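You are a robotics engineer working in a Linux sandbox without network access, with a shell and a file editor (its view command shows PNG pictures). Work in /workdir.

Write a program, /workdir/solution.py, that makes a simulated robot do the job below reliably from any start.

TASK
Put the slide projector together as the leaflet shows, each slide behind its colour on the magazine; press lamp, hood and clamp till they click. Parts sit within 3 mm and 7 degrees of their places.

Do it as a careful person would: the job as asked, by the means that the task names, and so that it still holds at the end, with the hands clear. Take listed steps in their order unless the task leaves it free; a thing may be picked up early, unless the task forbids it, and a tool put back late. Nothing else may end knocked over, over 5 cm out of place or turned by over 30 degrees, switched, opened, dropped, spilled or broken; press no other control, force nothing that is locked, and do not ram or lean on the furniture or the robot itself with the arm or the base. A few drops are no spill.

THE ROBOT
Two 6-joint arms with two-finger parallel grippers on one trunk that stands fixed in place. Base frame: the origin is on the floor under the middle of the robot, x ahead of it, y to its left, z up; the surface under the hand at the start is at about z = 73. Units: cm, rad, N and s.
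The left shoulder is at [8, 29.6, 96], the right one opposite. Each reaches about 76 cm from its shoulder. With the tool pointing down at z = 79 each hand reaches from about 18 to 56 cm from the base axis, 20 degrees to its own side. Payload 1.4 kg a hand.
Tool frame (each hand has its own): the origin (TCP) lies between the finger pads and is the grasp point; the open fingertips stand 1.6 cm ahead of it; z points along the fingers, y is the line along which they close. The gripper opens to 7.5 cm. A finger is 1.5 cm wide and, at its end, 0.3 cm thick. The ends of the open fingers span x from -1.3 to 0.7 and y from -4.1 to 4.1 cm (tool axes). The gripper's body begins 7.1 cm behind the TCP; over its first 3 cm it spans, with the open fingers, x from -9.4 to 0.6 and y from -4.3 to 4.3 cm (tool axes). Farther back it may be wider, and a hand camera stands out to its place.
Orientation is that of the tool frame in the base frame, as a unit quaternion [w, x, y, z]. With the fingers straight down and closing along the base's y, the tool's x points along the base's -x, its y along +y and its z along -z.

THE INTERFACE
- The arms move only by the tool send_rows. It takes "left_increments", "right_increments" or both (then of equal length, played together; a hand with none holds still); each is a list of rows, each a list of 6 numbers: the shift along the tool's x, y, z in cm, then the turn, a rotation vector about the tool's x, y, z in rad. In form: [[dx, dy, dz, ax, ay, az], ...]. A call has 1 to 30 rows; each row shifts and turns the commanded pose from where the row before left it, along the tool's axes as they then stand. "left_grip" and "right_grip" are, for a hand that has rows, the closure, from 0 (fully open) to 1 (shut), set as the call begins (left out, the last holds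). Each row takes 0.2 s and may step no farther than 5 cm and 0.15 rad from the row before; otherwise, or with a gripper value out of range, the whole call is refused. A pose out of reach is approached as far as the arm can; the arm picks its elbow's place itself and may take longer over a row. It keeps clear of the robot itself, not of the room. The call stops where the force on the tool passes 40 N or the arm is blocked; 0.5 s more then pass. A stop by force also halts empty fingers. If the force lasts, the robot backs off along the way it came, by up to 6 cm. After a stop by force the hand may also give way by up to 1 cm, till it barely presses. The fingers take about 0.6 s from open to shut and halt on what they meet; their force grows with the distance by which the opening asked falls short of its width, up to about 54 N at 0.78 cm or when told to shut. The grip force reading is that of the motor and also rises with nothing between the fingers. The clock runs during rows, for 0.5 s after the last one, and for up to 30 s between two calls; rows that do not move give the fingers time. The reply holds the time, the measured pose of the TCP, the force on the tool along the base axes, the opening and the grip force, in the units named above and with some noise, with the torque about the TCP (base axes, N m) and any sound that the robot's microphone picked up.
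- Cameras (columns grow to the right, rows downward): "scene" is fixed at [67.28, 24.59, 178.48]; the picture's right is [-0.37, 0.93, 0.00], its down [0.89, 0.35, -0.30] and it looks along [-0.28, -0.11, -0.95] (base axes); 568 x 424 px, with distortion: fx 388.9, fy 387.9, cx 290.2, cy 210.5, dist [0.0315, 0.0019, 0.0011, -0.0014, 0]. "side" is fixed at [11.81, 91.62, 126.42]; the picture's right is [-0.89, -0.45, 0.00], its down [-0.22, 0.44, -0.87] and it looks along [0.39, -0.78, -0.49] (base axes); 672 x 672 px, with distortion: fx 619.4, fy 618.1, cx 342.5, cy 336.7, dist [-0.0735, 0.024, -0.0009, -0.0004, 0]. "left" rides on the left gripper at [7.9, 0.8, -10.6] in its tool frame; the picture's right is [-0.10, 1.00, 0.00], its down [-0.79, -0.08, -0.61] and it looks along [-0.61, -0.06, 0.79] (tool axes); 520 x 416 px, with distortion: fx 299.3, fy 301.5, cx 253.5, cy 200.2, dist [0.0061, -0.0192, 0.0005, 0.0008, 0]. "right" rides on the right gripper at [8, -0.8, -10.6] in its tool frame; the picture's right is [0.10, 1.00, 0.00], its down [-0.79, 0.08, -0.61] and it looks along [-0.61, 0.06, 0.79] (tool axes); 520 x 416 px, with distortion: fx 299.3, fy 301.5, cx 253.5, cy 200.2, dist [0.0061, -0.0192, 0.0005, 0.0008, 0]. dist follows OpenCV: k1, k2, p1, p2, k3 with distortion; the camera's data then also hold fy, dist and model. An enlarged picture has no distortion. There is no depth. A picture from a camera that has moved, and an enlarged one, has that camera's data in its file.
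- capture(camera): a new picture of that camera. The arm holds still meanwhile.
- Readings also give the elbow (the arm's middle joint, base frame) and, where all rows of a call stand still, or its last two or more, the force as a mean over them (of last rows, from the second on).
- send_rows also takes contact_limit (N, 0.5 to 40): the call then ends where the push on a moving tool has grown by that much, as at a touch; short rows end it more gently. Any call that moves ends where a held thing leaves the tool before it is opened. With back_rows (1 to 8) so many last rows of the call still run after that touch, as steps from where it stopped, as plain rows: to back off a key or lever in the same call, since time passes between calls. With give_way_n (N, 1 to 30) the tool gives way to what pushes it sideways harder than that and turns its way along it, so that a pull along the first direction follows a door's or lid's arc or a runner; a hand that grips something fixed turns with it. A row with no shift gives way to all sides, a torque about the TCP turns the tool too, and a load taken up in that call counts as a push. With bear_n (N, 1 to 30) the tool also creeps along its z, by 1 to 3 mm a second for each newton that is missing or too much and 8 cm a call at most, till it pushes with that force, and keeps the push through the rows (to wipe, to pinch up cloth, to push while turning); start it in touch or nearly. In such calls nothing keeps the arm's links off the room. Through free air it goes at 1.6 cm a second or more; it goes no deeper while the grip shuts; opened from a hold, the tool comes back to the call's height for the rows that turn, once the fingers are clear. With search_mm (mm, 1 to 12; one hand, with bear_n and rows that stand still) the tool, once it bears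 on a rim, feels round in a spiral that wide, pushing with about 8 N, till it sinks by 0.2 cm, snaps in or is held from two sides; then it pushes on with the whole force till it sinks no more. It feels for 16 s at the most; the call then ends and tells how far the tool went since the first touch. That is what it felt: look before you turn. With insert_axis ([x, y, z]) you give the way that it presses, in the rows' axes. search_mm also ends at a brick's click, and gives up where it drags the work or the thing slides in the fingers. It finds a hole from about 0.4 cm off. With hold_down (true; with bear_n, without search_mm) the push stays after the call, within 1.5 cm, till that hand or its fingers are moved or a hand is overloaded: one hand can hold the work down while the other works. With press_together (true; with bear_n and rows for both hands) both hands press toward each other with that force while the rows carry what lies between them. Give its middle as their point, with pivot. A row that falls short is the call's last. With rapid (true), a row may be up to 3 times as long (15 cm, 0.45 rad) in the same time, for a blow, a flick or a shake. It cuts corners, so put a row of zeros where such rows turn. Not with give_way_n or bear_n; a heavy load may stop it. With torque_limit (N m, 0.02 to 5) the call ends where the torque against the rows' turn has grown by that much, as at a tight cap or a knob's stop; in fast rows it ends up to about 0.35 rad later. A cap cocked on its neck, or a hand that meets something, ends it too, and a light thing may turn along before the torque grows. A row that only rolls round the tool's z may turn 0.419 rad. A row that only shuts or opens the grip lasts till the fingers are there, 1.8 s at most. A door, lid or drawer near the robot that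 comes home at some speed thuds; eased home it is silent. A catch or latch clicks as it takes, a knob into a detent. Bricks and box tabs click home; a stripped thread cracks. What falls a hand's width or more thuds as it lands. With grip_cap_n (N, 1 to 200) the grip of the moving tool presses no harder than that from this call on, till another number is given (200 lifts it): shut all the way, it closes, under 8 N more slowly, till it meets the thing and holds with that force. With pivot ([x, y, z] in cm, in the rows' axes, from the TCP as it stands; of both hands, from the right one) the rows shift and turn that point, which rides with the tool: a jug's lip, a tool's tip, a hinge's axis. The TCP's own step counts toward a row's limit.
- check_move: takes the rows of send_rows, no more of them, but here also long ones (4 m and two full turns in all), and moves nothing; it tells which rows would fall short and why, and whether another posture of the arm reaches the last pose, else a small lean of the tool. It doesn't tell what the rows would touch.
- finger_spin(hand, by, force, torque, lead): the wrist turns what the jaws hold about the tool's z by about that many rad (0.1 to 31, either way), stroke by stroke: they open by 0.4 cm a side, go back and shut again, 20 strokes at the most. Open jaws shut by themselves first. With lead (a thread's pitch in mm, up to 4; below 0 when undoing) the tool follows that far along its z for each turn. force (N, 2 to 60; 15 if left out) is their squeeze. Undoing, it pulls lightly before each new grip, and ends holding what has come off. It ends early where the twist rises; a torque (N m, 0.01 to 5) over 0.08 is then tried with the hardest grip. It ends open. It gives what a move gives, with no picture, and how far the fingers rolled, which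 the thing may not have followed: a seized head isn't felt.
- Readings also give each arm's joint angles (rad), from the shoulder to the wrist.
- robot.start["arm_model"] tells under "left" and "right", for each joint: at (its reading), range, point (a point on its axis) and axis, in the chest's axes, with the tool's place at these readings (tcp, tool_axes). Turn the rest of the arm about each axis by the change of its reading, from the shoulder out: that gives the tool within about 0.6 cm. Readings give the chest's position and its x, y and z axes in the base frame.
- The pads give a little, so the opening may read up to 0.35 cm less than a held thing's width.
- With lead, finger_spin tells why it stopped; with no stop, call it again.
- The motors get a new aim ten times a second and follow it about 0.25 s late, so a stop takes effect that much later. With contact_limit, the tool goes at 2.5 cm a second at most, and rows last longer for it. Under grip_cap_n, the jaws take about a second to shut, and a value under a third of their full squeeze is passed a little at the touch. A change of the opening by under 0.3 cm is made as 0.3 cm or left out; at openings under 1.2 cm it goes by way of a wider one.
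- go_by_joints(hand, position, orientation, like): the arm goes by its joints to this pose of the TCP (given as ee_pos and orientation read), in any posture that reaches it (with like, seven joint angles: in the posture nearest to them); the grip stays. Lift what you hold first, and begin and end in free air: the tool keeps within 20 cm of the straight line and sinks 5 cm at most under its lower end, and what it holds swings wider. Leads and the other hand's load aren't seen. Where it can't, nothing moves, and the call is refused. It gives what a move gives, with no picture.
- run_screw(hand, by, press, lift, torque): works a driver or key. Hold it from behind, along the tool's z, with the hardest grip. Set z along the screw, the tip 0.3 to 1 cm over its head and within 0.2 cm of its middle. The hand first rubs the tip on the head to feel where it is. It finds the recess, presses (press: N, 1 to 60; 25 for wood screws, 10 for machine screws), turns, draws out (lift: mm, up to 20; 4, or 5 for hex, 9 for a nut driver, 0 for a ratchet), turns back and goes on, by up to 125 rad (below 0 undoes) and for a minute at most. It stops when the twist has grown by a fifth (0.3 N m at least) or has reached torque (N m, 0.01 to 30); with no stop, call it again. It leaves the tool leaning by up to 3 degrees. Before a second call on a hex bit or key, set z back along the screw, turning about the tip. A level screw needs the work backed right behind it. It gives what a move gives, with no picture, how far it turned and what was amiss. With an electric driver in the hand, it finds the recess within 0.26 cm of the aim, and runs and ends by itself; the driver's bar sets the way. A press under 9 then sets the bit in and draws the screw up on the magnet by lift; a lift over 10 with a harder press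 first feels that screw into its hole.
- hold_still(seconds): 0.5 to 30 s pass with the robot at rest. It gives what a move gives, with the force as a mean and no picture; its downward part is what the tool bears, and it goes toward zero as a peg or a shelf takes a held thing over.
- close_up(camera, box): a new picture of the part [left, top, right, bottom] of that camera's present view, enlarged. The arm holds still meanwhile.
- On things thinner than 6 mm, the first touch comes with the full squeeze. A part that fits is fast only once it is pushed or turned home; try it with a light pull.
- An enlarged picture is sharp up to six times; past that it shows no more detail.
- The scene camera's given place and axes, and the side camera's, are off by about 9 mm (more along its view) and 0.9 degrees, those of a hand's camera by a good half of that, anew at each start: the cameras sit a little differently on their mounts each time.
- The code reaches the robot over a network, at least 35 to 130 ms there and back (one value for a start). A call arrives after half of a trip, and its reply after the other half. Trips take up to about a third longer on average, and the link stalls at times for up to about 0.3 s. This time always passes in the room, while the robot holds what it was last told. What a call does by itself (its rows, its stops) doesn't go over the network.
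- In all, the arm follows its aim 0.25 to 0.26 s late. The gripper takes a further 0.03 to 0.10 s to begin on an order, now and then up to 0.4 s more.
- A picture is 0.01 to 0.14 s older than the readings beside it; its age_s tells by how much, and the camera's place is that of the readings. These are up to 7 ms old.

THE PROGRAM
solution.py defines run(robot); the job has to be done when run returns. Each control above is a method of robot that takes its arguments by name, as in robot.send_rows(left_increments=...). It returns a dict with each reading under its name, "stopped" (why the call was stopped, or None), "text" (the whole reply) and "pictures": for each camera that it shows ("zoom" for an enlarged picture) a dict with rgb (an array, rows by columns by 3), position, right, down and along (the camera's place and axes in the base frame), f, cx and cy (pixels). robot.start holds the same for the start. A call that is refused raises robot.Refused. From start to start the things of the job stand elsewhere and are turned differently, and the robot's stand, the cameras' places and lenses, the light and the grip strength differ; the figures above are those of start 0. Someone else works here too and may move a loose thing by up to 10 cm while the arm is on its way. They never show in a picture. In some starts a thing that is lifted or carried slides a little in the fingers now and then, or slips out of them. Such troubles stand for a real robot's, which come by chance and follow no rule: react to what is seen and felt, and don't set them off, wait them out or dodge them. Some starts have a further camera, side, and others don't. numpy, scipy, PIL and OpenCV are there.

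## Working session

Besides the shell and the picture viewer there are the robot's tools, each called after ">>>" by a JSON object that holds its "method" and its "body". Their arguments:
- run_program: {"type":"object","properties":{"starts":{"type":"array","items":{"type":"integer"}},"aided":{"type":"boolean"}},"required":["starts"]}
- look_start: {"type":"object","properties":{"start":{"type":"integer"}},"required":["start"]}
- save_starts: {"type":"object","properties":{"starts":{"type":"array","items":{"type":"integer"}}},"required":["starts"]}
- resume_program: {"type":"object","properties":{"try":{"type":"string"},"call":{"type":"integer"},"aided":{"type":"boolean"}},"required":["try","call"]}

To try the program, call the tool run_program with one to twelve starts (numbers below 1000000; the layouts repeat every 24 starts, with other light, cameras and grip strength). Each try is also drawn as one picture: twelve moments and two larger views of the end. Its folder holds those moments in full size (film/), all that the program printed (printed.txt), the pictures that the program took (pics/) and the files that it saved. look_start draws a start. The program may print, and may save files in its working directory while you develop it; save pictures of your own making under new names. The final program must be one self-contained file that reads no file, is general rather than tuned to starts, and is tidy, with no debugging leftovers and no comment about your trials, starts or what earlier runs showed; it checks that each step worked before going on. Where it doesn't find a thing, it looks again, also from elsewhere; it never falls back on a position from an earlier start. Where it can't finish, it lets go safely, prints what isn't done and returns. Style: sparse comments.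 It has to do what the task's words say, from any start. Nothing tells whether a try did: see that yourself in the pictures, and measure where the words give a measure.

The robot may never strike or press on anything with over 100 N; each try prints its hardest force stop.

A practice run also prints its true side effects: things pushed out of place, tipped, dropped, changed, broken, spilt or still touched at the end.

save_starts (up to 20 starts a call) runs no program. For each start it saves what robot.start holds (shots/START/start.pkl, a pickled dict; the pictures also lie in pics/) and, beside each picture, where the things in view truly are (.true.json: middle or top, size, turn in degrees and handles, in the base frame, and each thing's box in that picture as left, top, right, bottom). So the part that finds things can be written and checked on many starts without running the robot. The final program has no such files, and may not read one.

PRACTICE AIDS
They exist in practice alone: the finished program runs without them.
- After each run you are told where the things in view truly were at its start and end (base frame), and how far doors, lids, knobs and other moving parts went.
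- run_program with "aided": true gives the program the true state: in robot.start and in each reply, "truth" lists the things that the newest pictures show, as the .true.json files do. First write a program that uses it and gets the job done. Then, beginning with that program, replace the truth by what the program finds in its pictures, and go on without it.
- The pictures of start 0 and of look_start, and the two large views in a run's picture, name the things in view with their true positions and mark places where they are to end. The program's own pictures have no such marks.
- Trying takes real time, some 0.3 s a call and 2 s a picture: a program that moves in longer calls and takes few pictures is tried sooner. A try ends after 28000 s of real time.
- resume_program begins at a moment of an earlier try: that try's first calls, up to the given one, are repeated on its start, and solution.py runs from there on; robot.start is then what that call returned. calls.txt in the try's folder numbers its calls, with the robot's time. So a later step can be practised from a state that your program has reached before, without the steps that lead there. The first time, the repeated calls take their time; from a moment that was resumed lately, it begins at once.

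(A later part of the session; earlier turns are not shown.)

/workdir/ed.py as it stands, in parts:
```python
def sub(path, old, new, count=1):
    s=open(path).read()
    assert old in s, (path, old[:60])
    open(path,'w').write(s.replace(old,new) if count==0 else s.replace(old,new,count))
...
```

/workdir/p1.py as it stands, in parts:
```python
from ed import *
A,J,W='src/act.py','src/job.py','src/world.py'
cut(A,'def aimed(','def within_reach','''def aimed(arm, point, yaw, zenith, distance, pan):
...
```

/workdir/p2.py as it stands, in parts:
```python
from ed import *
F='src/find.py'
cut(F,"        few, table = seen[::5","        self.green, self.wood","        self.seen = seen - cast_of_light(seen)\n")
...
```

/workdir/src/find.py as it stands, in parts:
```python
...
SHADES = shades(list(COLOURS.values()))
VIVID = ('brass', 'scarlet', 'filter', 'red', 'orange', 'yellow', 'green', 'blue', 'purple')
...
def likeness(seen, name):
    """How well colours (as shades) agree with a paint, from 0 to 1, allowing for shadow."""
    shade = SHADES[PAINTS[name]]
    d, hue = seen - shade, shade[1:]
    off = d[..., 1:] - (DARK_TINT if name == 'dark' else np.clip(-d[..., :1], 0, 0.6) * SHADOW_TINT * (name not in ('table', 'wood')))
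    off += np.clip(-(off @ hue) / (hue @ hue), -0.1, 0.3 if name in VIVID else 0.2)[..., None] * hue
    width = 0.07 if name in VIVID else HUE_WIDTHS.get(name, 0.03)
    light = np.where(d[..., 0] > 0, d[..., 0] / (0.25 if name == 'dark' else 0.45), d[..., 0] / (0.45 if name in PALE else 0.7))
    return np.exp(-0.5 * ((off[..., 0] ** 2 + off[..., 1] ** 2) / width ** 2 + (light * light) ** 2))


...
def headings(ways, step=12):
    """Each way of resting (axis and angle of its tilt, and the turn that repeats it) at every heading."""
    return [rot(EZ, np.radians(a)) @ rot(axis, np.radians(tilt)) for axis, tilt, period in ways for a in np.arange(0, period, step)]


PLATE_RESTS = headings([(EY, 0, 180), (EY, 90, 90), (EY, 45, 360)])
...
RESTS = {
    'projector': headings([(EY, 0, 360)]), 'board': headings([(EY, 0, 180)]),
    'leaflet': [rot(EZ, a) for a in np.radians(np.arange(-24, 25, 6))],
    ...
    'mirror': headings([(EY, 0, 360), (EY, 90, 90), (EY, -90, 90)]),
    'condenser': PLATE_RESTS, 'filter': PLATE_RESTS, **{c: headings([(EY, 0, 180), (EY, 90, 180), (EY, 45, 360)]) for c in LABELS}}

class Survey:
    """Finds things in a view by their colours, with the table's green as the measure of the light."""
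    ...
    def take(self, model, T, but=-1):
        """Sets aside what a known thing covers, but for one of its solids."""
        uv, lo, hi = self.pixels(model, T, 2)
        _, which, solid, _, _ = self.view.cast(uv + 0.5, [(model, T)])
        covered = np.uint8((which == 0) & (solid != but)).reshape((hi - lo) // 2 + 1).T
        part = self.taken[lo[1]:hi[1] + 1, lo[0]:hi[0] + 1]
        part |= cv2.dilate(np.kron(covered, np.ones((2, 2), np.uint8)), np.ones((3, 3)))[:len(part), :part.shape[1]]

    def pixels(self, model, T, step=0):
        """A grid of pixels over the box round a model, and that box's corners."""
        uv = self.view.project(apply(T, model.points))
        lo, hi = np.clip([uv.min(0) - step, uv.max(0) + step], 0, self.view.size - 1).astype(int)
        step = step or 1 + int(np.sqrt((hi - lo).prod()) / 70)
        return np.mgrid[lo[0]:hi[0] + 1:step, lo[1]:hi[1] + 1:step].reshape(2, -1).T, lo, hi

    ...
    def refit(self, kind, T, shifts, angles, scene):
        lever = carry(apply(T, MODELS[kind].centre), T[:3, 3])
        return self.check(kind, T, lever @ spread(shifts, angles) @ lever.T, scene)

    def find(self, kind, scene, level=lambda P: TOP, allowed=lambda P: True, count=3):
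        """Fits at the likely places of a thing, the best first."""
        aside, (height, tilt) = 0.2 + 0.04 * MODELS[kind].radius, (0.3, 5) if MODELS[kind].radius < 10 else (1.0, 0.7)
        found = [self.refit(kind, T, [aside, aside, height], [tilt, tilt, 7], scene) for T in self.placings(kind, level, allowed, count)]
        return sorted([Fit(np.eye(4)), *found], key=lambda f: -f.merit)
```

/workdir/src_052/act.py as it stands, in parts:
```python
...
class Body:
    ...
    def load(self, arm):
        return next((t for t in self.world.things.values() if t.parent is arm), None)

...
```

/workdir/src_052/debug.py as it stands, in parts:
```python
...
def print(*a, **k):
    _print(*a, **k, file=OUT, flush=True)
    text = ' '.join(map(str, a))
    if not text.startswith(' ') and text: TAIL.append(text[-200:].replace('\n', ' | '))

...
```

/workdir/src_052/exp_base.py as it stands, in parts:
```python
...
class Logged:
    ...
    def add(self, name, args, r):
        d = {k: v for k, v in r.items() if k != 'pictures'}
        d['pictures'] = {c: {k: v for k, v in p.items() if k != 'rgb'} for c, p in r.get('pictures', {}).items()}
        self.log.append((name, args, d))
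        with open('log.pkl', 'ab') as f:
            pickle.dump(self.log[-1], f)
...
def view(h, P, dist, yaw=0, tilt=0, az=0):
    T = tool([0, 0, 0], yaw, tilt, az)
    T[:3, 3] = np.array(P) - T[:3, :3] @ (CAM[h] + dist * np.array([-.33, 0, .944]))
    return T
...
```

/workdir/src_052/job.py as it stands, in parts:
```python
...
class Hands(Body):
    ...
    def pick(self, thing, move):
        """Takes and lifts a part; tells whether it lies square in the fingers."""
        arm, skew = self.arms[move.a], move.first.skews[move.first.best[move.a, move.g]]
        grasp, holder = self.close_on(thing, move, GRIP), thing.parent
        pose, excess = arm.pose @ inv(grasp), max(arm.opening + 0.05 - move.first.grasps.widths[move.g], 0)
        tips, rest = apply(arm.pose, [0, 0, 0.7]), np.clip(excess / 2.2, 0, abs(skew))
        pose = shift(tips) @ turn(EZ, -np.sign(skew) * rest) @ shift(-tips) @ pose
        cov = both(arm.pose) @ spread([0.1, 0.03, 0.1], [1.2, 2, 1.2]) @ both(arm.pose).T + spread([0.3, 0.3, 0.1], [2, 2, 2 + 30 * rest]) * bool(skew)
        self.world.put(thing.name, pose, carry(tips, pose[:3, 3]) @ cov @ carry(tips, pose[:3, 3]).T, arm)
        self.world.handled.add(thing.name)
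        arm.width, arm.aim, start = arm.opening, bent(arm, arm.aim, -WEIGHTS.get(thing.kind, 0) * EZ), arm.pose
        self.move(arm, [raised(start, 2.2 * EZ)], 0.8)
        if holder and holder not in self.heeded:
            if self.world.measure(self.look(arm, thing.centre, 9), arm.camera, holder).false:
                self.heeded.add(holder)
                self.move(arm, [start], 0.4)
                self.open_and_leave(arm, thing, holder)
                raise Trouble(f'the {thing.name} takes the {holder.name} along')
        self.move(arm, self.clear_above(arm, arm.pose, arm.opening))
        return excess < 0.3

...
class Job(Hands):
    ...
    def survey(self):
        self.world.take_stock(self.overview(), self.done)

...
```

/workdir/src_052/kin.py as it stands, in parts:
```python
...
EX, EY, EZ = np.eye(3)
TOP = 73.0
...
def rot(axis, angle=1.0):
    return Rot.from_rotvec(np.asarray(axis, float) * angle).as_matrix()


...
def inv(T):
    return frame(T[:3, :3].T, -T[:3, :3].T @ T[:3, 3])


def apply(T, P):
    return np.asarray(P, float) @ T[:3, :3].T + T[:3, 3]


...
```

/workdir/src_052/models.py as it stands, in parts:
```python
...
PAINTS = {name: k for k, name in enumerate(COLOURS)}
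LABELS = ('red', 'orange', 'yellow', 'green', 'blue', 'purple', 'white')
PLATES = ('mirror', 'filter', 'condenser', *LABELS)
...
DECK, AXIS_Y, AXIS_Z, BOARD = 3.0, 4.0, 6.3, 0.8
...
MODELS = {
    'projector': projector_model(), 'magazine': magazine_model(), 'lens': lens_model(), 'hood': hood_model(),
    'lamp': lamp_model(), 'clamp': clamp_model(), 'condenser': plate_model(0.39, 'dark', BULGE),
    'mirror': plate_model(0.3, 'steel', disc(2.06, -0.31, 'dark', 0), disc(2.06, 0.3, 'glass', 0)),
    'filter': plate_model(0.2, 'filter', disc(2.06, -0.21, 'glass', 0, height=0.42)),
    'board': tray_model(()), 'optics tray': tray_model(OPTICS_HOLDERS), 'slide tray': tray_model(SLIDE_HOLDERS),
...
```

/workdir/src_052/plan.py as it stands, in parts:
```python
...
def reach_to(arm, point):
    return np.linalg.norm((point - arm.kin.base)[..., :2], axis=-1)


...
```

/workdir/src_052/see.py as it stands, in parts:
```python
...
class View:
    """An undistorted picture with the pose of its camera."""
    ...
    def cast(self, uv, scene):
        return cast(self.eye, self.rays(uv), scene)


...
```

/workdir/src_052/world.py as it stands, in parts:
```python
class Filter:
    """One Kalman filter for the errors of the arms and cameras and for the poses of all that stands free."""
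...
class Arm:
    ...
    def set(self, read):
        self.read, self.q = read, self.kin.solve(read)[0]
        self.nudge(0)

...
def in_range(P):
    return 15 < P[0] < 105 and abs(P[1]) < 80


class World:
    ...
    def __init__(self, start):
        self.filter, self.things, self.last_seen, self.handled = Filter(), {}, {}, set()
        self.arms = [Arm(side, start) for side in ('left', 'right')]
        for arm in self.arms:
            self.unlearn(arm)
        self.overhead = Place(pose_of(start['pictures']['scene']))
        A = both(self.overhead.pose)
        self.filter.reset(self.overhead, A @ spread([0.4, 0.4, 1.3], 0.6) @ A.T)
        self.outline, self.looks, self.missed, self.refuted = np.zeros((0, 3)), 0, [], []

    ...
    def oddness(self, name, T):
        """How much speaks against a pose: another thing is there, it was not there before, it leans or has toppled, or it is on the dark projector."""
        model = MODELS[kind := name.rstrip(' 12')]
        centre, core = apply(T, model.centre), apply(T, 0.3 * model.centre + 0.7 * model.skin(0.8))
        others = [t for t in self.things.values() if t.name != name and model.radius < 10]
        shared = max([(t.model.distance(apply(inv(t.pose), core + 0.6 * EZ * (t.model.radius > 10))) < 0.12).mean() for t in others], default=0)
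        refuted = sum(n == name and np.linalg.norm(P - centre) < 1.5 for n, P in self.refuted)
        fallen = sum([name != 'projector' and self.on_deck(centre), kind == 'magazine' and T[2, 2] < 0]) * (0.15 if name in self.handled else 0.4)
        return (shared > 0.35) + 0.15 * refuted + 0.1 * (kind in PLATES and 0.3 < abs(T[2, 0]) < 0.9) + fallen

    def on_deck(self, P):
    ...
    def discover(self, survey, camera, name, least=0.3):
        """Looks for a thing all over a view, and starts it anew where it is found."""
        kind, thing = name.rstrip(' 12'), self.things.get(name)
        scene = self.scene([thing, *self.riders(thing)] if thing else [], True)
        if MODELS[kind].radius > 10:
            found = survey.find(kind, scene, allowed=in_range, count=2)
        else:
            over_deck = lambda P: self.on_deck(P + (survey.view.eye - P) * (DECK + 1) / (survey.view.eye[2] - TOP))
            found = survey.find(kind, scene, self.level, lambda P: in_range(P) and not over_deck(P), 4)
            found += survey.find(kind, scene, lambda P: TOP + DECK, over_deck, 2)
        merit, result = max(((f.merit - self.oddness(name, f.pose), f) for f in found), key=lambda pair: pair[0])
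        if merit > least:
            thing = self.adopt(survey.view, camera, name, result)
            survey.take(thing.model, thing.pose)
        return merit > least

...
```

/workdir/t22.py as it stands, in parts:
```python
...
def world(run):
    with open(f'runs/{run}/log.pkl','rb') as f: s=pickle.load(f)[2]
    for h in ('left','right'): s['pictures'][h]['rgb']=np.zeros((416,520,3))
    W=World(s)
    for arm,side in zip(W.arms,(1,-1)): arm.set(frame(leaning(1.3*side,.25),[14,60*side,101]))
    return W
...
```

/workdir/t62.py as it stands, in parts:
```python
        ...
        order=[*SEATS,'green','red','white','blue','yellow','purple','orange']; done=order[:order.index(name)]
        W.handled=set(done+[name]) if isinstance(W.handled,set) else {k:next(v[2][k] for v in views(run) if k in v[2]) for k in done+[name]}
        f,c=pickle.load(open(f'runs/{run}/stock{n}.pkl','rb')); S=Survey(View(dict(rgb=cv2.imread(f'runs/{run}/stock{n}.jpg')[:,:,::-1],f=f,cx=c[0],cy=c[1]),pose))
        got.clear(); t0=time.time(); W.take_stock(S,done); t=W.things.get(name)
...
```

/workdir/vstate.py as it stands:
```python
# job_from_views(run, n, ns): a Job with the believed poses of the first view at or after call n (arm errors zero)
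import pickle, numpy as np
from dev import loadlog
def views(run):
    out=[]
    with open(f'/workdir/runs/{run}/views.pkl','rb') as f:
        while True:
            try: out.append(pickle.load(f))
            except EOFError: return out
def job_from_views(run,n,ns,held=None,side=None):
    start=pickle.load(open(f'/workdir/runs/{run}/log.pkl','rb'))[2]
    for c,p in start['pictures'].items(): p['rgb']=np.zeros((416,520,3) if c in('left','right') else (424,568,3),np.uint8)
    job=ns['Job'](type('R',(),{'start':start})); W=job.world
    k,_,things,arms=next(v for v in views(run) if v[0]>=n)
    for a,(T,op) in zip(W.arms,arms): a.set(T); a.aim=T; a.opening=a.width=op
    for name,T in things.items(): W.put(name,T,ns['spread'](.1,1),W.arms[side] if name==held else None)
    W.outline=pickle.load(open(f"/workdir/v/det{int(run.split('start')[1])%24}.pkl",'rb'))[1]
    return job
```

```bash
cd /workdir && export OMP_NUM_THREADS=1 OPENBLAS_NUM_THREADS=1 && python - <<'E'
from ed import *
sub('src/find.py',"**{c: headings([(EY, 0, 180), (EY, 90, 180), (EY, 45, 360)]) for c in LABELS}}","**{c: [R @ rot(EX, spin) for R in PLATE_RESTS for spin in (0, np.pi / 2)] for c in LABELS}}")
sub('src/world.py',"Filter(), {}, {}, set()","Filter(), {}, {}, {}")
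sub('src/world.py',"self.handled","self.taken_from",0)
sub('src/world.py','''        return (shared > 0.35) + 0.15 * refuted + 0.1 * (kind in PLATES and 0.3 < abs(T[2, 0]) < 0.9) + fallen
''','''        leans = kind in PLATES and 0.3 < abs(T[2, 0]) < 0.9 and name not in self.taken_from
        return (shared > 0.35) + 0.15 * refuted + 0.1 * leans + fallen
''')
sub('src/world.py','''            found = survey.find(kind, scene, self.level, lambda P: in_range(P) and not over_deck(P), 4)
            found += survey.find(kind, scene, lambda P: TOP + DECK, over_deck, 2)
''','''            in_reach = lambda P: in_range(P) and min(reach_to(arm, P) for arm in self.arms) < 80
            found = survey.find(kind, scene, self.level, lambda P: in_reach(P) and not over_deck(P), 4)
            found += survey.find(kind, scene, lambda P: TOP + DECK, over_deck, 2)
        if name in self.taken_from:
            # A part that has left the fingers may lean on something, or be back where it came from.
            for result in sorted(found, key=lambda f: -f.merit)[:6]:
                found.append(survey.refit(kind, result.pose, [1, 1, 1.5], 15, scene))
                found[-1].merit -= 0.07
            found.append(survey.refit(kind, self.taken_from[name], 0.3, 3, scene))
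''')
sub('src/job.py','''        self.world.handled.add(thing.name)
''','')
sub('src/job.py','''        pose, excess = arm.pose @ inv(grasp), max(''','''        self.world.taken_from[thing.name] = thing.pose
        pose, excess = arm.pose @ inv(grasp), max(''')
E
sed -i 's/W.handled=set(done+\[name\]) if isinstance(W.handled,set) else /W.taken_from=/' t62.py; grep -n "handled" src/*.py *.py | grep -v '^\(build\|solution\)' | cut -c1-120
(OUT=v/a.png python t62.py 051_start0 051_start2 051_start5 > v/t62_a.txt 2>&1 &) ; OUT=v/b.png python t62.py 051_start7 051_start12 051_start17 > v/t62_b.txt 2>&1; sleep 20; cat v/t62_a.txt v/t62_b.txt | grep -v ' same ' | cut -c1-150; cat v/t62_a.txt v/t62_b.txt | grep -c ' same '
```

```text
t61.py:12:        W.things.pop(name,None); W.handled={name:0}
0 clamp 689 was None now None  1.4s
0 red 897 was None now [37.7 -1. 75.6] up[-0.7 0.  0.7] m0.57 o0.00 1.7s
0 yellow 1161 was None now None  1.1s
2 clamp 563 was None now None  1.1s
2 magazine 627 was [ 42.4 -21.1 74.4] up[-0.1 -0.  1. ] now [ 42.2 -19.6 74.3] up[ 0.1 -0.  1. ] m0.90 o0.00 3.7s
2 red 698 was None now None  1.0s
2 white 763 was None now None  1.0s
2 blue 828 was None now None  1.0s
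5 mirror 191 was None now [47.3 43. 76.4] up[-0.1 -0.  1. ] m0.34 o0.00 3.2s
5 red 856 was [ 46.2 -12.  76.3] up[ 0. -0. 1.] now None  1.6s
5 white 1085 was None now None  1.1s
5 blue 1157 was None now [ 45.1 -11.8 76.3] up[-0.1 1.  0.1] m0.34 o0.00 1.4s
7 mirror 129 was [90.1 15.1 75.4] up[-0.  0.2 1. ] now [45.7 42.1 76.3] up[-0. 0. 1.] m0.56 o0.00 3.2s
7 filter 442 was [54. 22.3 73.6] up[-1.  0.1 0.2] now [53.5 22.4 75.3] up[-0.7 -0.2 0.7] m0.73 o0.00 2.0s
7 blue 1212 was None now [ 41.5 -20.5 76.5] up[ 0.1 -0.1 1. ] m0.51 o0.00 1.7s
12 lens 458 was None now None  2.9s
12 white 760 was None now None  3.4s
17 mirror 148 was [35.5 49.3 75.2] up[-0.2 0.  1. ] now [36.4 51.8 73.1] up[ 1. -0.  0.3] m0.94 o0.00 3.0s
17 clamp 682 was [ 22.1 -31.2 74.2] up[-1. -0.  0.2] now [ 22.9 -31.1 75.6] up[-0.2 1.  0.1] m0.31 o0.00 1.9s
17 white 895 was [36.3 -7.2 73.9] up[-1. -0. 0.] now [35.8 -6.8 75.6] up[-0.8 0.6 -0. ] m0.99 o0.00 1.8s
17 yellow 1216 was [ 48.9 -21.1 74.1] up[-1. -0.2 -0.1] now [ 48.4 -20.8 75.6] up[-0.8 0.1 0.6] m0.90 o0.00 1.5s
58
```

```bash
cd /workdir && python -c "
import cv2,numpy as np
cv2.imwrite('v/a.png',np.vstack([cv2.imread('v/a.png'),cv2.imread('v/b.png')]))"
```

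```text
(no output)
```

View /workdir/v/a.png

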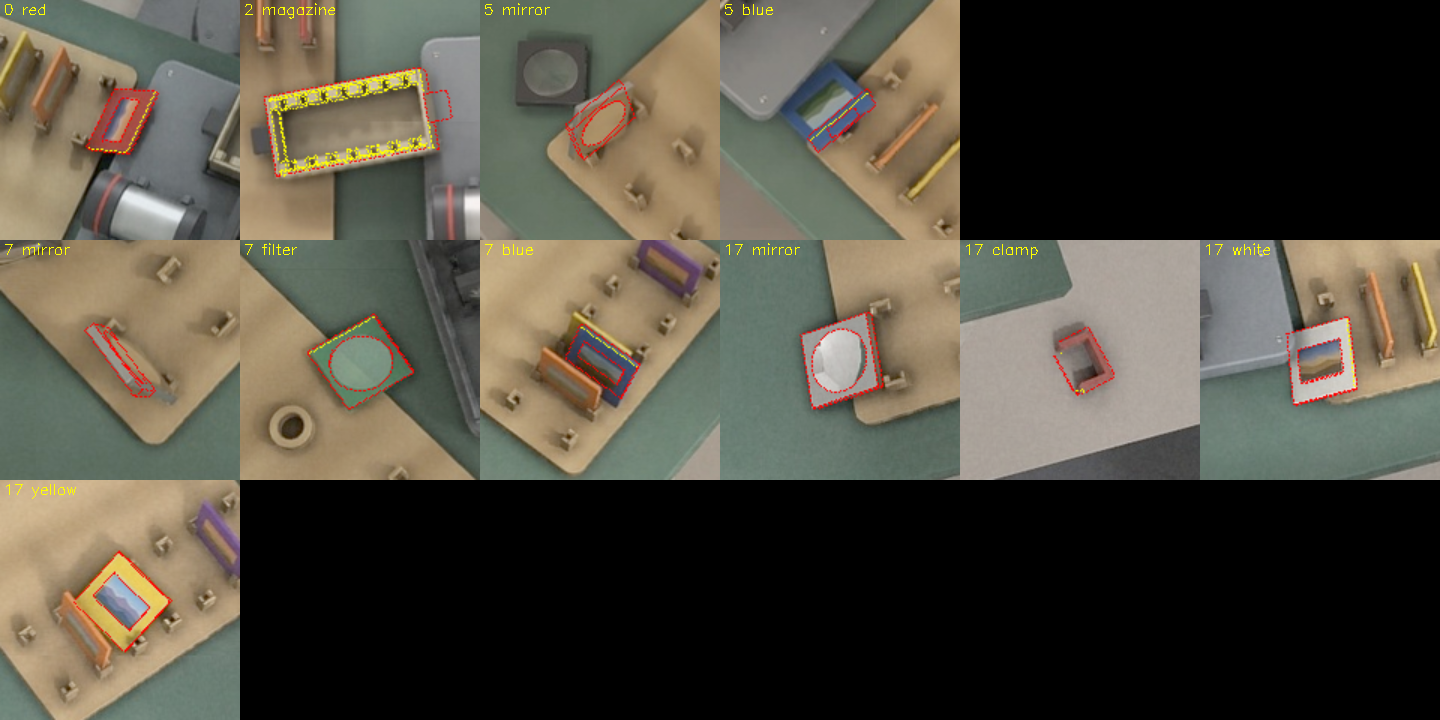

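```bash
cd /workdir && export OMP_NUM_THREADS=1 OPENBLAS_NUM_THREADS=1 && grep -n "^COLOURS" -A5 src/*.py | cut -c1-220; cat > t63.py <<'E'
from lib import *
from vstate import *
for a in sys.argv[1:]:
    run,n,name=a.split(':'); n=int(n); job=job_from_views(run,n,globals()); W=job.world; pose=next(v for v in views(run) if v[0]==n)[1]; kind=name.rstrip(' 12')
    W.things.pop(name,None); W.taken_from={name:0}
    f,c=pickle.load(open(f'runs/{run}/stock{n}.pkl','rb')); S=Survey(View(dict(rgb=cv2.imread(f'runs/{run}/stock{n}.jpg')[:,:,::-1],f=f,cx=c[0],cy=c[1]),pose))
    for t in W.things.values():
        if 'tray' not in t.name: S.take(t.model,t.pose,0 if t.name=='projector' else -1)
    scene=W.scene([],True); F=S.find(kind,scene,W.level,in_range,4)[:6]; F+=[S.refit(kind,r.pose,[1,1,1.5],15,scene) for r in F[:3]]
    for r in F:
        uv=S.pixels(MODELS[kind],r.pose)[0]; _,which,_,paint,_=S.view.cast(uv,[(MODELS[kind],r.pose)]); k=(which==0)&(paint==PAINTS.get(name,PAINTS['beige']))
        print(a,f'm{r.merit:.2f} s{r.support:.2f}/{r.count} col{r.colour:.2f} o{W.oddness(name,r.pose):.2f}',apply(r.pose,MODELS[kind].centre).round(1),r.pose[:3,0].round(1),(np.median(S.seen[uv[k,1],uv[k,0]],0)-SHADES[PAINTS.get(name,PAINTS['beige'])]).round(2))
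    print(SHADES[PAINTS.get(name,0)].round(2))
E
python t63.py 051_start5:1157:blue 051_start5:856:red 051_start2:627:magazine | cut -c10-
```

```text
src/models.py:3:COLOURS = {
src/models.py-4-    'unknown': (100, 100, 100), 'glass': (100, 100, 100), 'table': (62, 78, 66), 'wood': (134, 110, 75),
src/models.py-5-    'deck': (93, 97, 97), 'dark': (47, 47, 45), 'finger': (56, 55, 52), 'china': (178, 174, 157),
src/models.py-6-    'cream': (151, 146, 125), 'beige': (129, 116, 87), 'steel': (134, 133, 123), 'brass': (133, 105, 44),
src/models.py-7-    'bulb': (141, 138, 124), 'scarlet': (133, 63, 54), 'filter': (70, 109, 74), 'paper': (194, 188, 168),
src/models.py-8-    'red': (143, 64, 53), 'orange': (174, 105, 57), 'yellow': (175, 149, 61), 'green': (70, 105, 68),
--
src/models_param.py:3:COLOURS = {'unknown': (100, 100, 100), 'glass': (100, 100, 100), 'table': (62, 78, 66), 'wood': (134, 110, 75), 'deck': (93, 97, 97), 'dark': (47, 47, 45), 'finger': (56, 55, 52), 'china': (178, 174
src/models_param.py-4-PAINTS = {name: k for k, name in enumerate(COLOURS)}
src/models_param.py-5-
src/models_param.py-6-
src/models_param.py-7-def projector_model(p):
src/models_param.py-8-    deck, y = p['deck'], p['axis']
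5:1157:blue m0.34 s0.43/85 col0.04 o0.00 [ 45.1 -11.8  76.3] [ 0.1  1.  -0.1] [-0.13 -0.12  0.08]
5:1157:blue m0.31 s0.38/104 col0.02 o0.00 [ 44.7 -11.8  76.3] [ 0.1  1.  -0.1] [-0.14 -0.11  0.07]
5:1157:blue m0.00 s0.00/0 col0.00 o0.00 [0. 0. 0.] [1. 0. 0.] [-0.2   0.24 -0.35]
5:1157:blue m0.35 s0.42/83 col0.04 o0.00 [ 45.2 -11.8  75.9] [ 0.2  1.  -0.1] [-0.13 -0.12  0.08]
5:1157:blue m0.26 s0.42/123 col-0.18 o0.00 [45.1 -9.3 76.7] [ 0.   1.  -0.3] [-0.55 -0.08  0.01]
5:1157:blue m0.00 s0.00/0 col0.00 o0.00 [0. 0. 0.] [1. 0. 0.] [-0.2   0.24 -0.35]
.24  0.35]
5:856:red m0.24 s0.43/39 col-0.11 o1.00 [ 47.8 -15.1  76.3] [0.1 1.  0.1] [-0.39 -0.07 -0.16]
5:856:red m0.19 s0.33/49 col-0.11 o1.00 [ 48.  -15.2  76.3] [ 0.2  1.  -0. ] [-0.31 -0.04 -0.14]
5:856:red m0.00 s0.00/0 col0.00 o0.00 [0. 0. 0.] [1. 0. 0.] [-0.17 -0.73  0.16]
5:856:red m-0.02 s0.31/106 col-0.60 o0.00 [ 46.5 -11.4  76.3] [-0.   1.  -0.2] [ 0.17 -0.56 -0.13]
5:856:red m-0.03 s0.34/90 col-0.70 o0.00 [ 46.8 -11.3  76.4] [-0.   1.  -0.1] [ 0.17 -0.56 -0.14]
5:856:red m0.16 s0.44/12 col-0.06 o1.00 [ 47.6 -15.1  76.2] [0.  1.  0.1] [-0.44 -0.02 -0.16]
5:856:red m0.12 s0.58/52 col-0.77 o0.00 [ 47.2 -17.3  76.2] [-0.   1.   0.3] [-0.14 -0.53 -0.17]
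5:856:red m0.00 s0.00/0 col0.00 o0.00 [0. 0. 0.] [1. 0. 0.] [-0.17 -0.73  0.16]
.73 -0.16]
2:627:magazine m0.91 s0.76/154 col0.56 o0.15 [ 42.3 -19.5  74.4] [-0.1  1.   0.1] [-0.22  0.    0.02]
2:627:magazine m0.90 s0.61/530 col0.67 o0.00 [ 42.4 -21.1  74.3] [ 0.1 -1.  -0.1] [-0.22  0.    0.02]
2:627:magazine m0.88 s0.59/531 col0.65 o0.00 [ 42.2 -19.6  74.3] [-0.1  1.   0.1] [-0.23  0.01  0.02]
2:627:magazine m0.79 s0.59/251 col0.55 o0.15 [ 42.4 -21.1  74.4] [ 0.1 -1.   0. ] [-0.23  0.01  0.02]
2:627:magazine m0.79 s0.59/155 col0.62 o0.15 [ 44.2 -19.2  75.8] [-0.1  1.  -0. ] [-0.11 -0.    0.02]
2:627:magazine m0.79 s0.58/161 col0.63 o0.00 [ 44.3 -20.6  75.8] [ 0.1 -1.   0. ] [-0.11 -0.    0.02]
2:627:magazine m0.93 s0.76/166 col0.55 o0.15 [ 42.3 -19.6  74.1] [-0.1  1.   0.1] [-0.22  0.    0.02]
2:627:magazine m0.80 s0.56/550 col0.54 o0.00 [ 42.6 -20.9  76.1] [ 0.1 -1.  -0.2] [-0.23  0.    0.02]
2:627:magazine m0.75 s0.53/549 col0.51 o0.00 [ 42.4 -19.4  76.6] [-0.1  1.   0.2] [-0.23  0.01  0.02]
0. ]
```

```bash
cd /workdir && export OMP_NUM_THREADS=1 OPENBLAS_NUM_THREADS=1 && python - <<'E'
from ed import *
sub('src/find.py',"-0.1, 0.3 if name in VIVID else 0.2)[..., None] * hue","*((-0.3, 0.3) if name in VIVID else (-0.1, 0.2)))[..., None] * hue")
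E
python t62.py 051_start5:blue,red; cat t45.py; cat > t64.py <<'E'
# margin between the best and the end-for-end fit at first sight
from lib import *
from vstate import *
for run in sys.argv[1:]:
    run=run.split('/')[-1]
    try: n,pose=views(run)[0][:2]; job=job_from_views(run,n,globals()); f,c=pickle.load(open(f'runs/{run}/stock{n}.pkl','rb'))
    except Exception as e: continue
    W=job.world; S=Survey(View(dict(rgb=cv2.imread(f'runs/{run}/stock{n}.jpg')[:,:,::-1],f=f,cx=c[0],cy=c[1]),pose)); out=[]
    for kind in ('magazine','hood','lens'):
        t=W.things.get(kind)
        if not t: out.append(9); continue
        F=S.find(kind,W.scene([t],True),W.level,lambda P: np.linalg.norm((P-t.centre)[:2])<7,1); m=lambda f:f.merit-W.oddness(kind,f.pose)
        out.append(max([m(f) for f in F if f.count and f.pose[:3,0]@t.pose[:3,0]>0.8],default=0)-max([m(f) for f in F if f.count and f.pose[:3,0]@t.pose[:3,0]<-0.5],default=0))
    print(run,*np.round(out,2),flush=True)
E
(python t64.py runs/049_* runs/047_* runs/040_* > v/t64_a.txt &) ; python t64.py runs/050_* runs/041_* runs/039_* > v/t64_b.txt; sleep 10; cat v/t64_?.txt | sort -k2 -n | awk '{printf "%s ",$2}'; echo; cat v/t64_?.txt | sort -k3 -n | awk '{printf "%s ",$3}'; echo;  cat v/t64_?.txt | sort -k4 -n | awk '{printf "%s ",$4}'
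```

```text
5 red 856 was [ 46.2 -12.  76.3] up[ 0. -0. 1.] now [ 47.4 -13.4 75.6] up[-0.7 0.7 0.4] m0.52 o0.00 3.4s
5 blue 1157 was None now [ 45.2 -10.3 75.7] up[-0.8 0.  0.5] m0.64 o0.00 2.0s
# offline first stock on saved mosaics, with artificial casts:  python t45.py 'gainR,gainG,gainB' RUN...
from lib import *
from vstate import views
import time
def mos(run):
    d=f'runs/{run}/pics/'; fs=sorted(glob.glob(d+'*.png')); k=[i for i,f in enumerate(fs) if 'scene' in f][1]
    wide=loadpic(fs[k]); tiles=[]
    for f in fs[k+1:]:
        p=loadpic(f)
        if p['position'][2]<130 or 'zoom' not in f: break
        tiles.append(p)
    return stitch(wide,tiles)
if __name__=='__main__':
  gain=np.array(eval(sys.argv[1]))
  for run in sys.argv[2:]:
    run=run.split('/')[-1]
    start=pickle.load(open(f'runs/{run}/log.pkl','rb'))[2]
    for c,p in start['pictures'].items(): p['rgb']=np.zeros((416,520,3),np.uint8)
    W=World(start); _,_,ref,arms=views(run)[0]
    for a,(T,op) in zip(W.arms,arms): a.set(T)
    p=mos(run); p['rgb']=np.clip(p['rgb']*gain,0,255).astype(np.uint8)
    W.take_stock(Survey(View(p,W.overhead.pose)))
    ref=pickle.load(open(f"v/det{int(run.split('start')[1])%24}.pkl",'rb'))[0]
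    D=W['projector'].pose@inv(ref['projector']) if 'projector' in W.things else np.eye(4); bad=[]
    for n,T in ref.items():
        m=MODELS[n.rstrip(' 12')]; c=apply(D@T,m.centre)
        d=min([np.linalg.norm((t.centre-c)[:2]) for t in W.things.values() if t.model is m],default=99)
        if d>(1.5 if n!='leaflet' else 4): bad.append(f'{n}:{d:.0f}')
    print(run[9:],bad,end='; ',flush=True)
0.03 0.04 0.05 0.05 0.05 0.05 0.05 0.06 0.06 0.06 0.06 0.06 0.06 0.06 0.06 0.06 0.06 0.06 0.07 0.07 0.07 0.07 0.07 0.07 0.07 0.07 0.07 0.07 0.07 0.07 0.07 0.07 0.07 0.07 0.08 0.08 0.08 0.08 0.08 0.08 0.08 0.08 0.08 0.08 0.08 0.09 0.09 0.09 0.09 0.09 0.09 0.1 0.1 0.11 0.11 0.13 0.13 0.5 0.81 9 
0.09 0.11 0.13 0.13 0.14 0.14 0.14 0.14 0.15 0.16 0.16 0.16 0.16 0.17 0.17 0.17 0.17 0.18 0.18 0.18 0.18 0.18 0.18 0.19 0.2 0.21 0.21 0.24 0.24 0.25 0.25 0.26 0.27 0.28 0.29 0.29 0.3 0.32 0.33 0.33 0.33 0.34 0.34 0.34 0.35 0.35 0.36 0.36 0.38 0.38 0.39 0.39 0.39 0.41 0.41 0.42 0.42 0.43 0.43 9 
0.15 0.16 0.17 0.2 0.21 0.23 0.23 0.23 0.23 0.24 0.24 0.24 0.25 0.25 0.25 0.25 0.25 0.25 0.25 0.26 0.26 0.26 0.26 0.27 0.27 0.27 0.27 0.27 0.27 0.27 0.27 0.27 0.27 0.27 0.27 0.28 0.28 0.28 0.28 0.28 0.28 0.29 0.29 0.29 0.3 0.3 0.3 0.3 0.31 0.31 0.32 0.32 0.33 0.34 0.34 0.35 0.36 0.42 0.8 9 
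```

```bash
cd /workdir && export OMP_NUM_THREADS=1 OPENBLAS_NUM_THREADS=1 && (python t45.py '1,1,1' runs/049_* runs/047_* > v/t45_a.txt 2>&1 &) ; python t45.py '1,1,1' runs/050_* runs/041_* > v/t45_b.txt 2>&1; sleep 15; cat v/t45_a.txt v/t45_b.txt; df -h /workdir | tail -1
```

```text
177 []; 180 []; 181 []; 183 []; 184 []; 186 []; 193 []; 195 []; 196 []; 198 []; 1016 []; 1025 []; 1029 []; 1032 []; 1042 []; 1058 []; 1061 []; 1087 []; 1091 []; 1094 []; 187 []; 188 []; 190 []; 191 []; 194 []; 197 []; 199 []; 200 []; 202 []; 203 []; 168 []; 169 []; 170 []; 171 []; 172 []; 173 []; 174 []; 175 []; 176 []; 189 []; /dev/vda        252G   12G   70G  14% /
```

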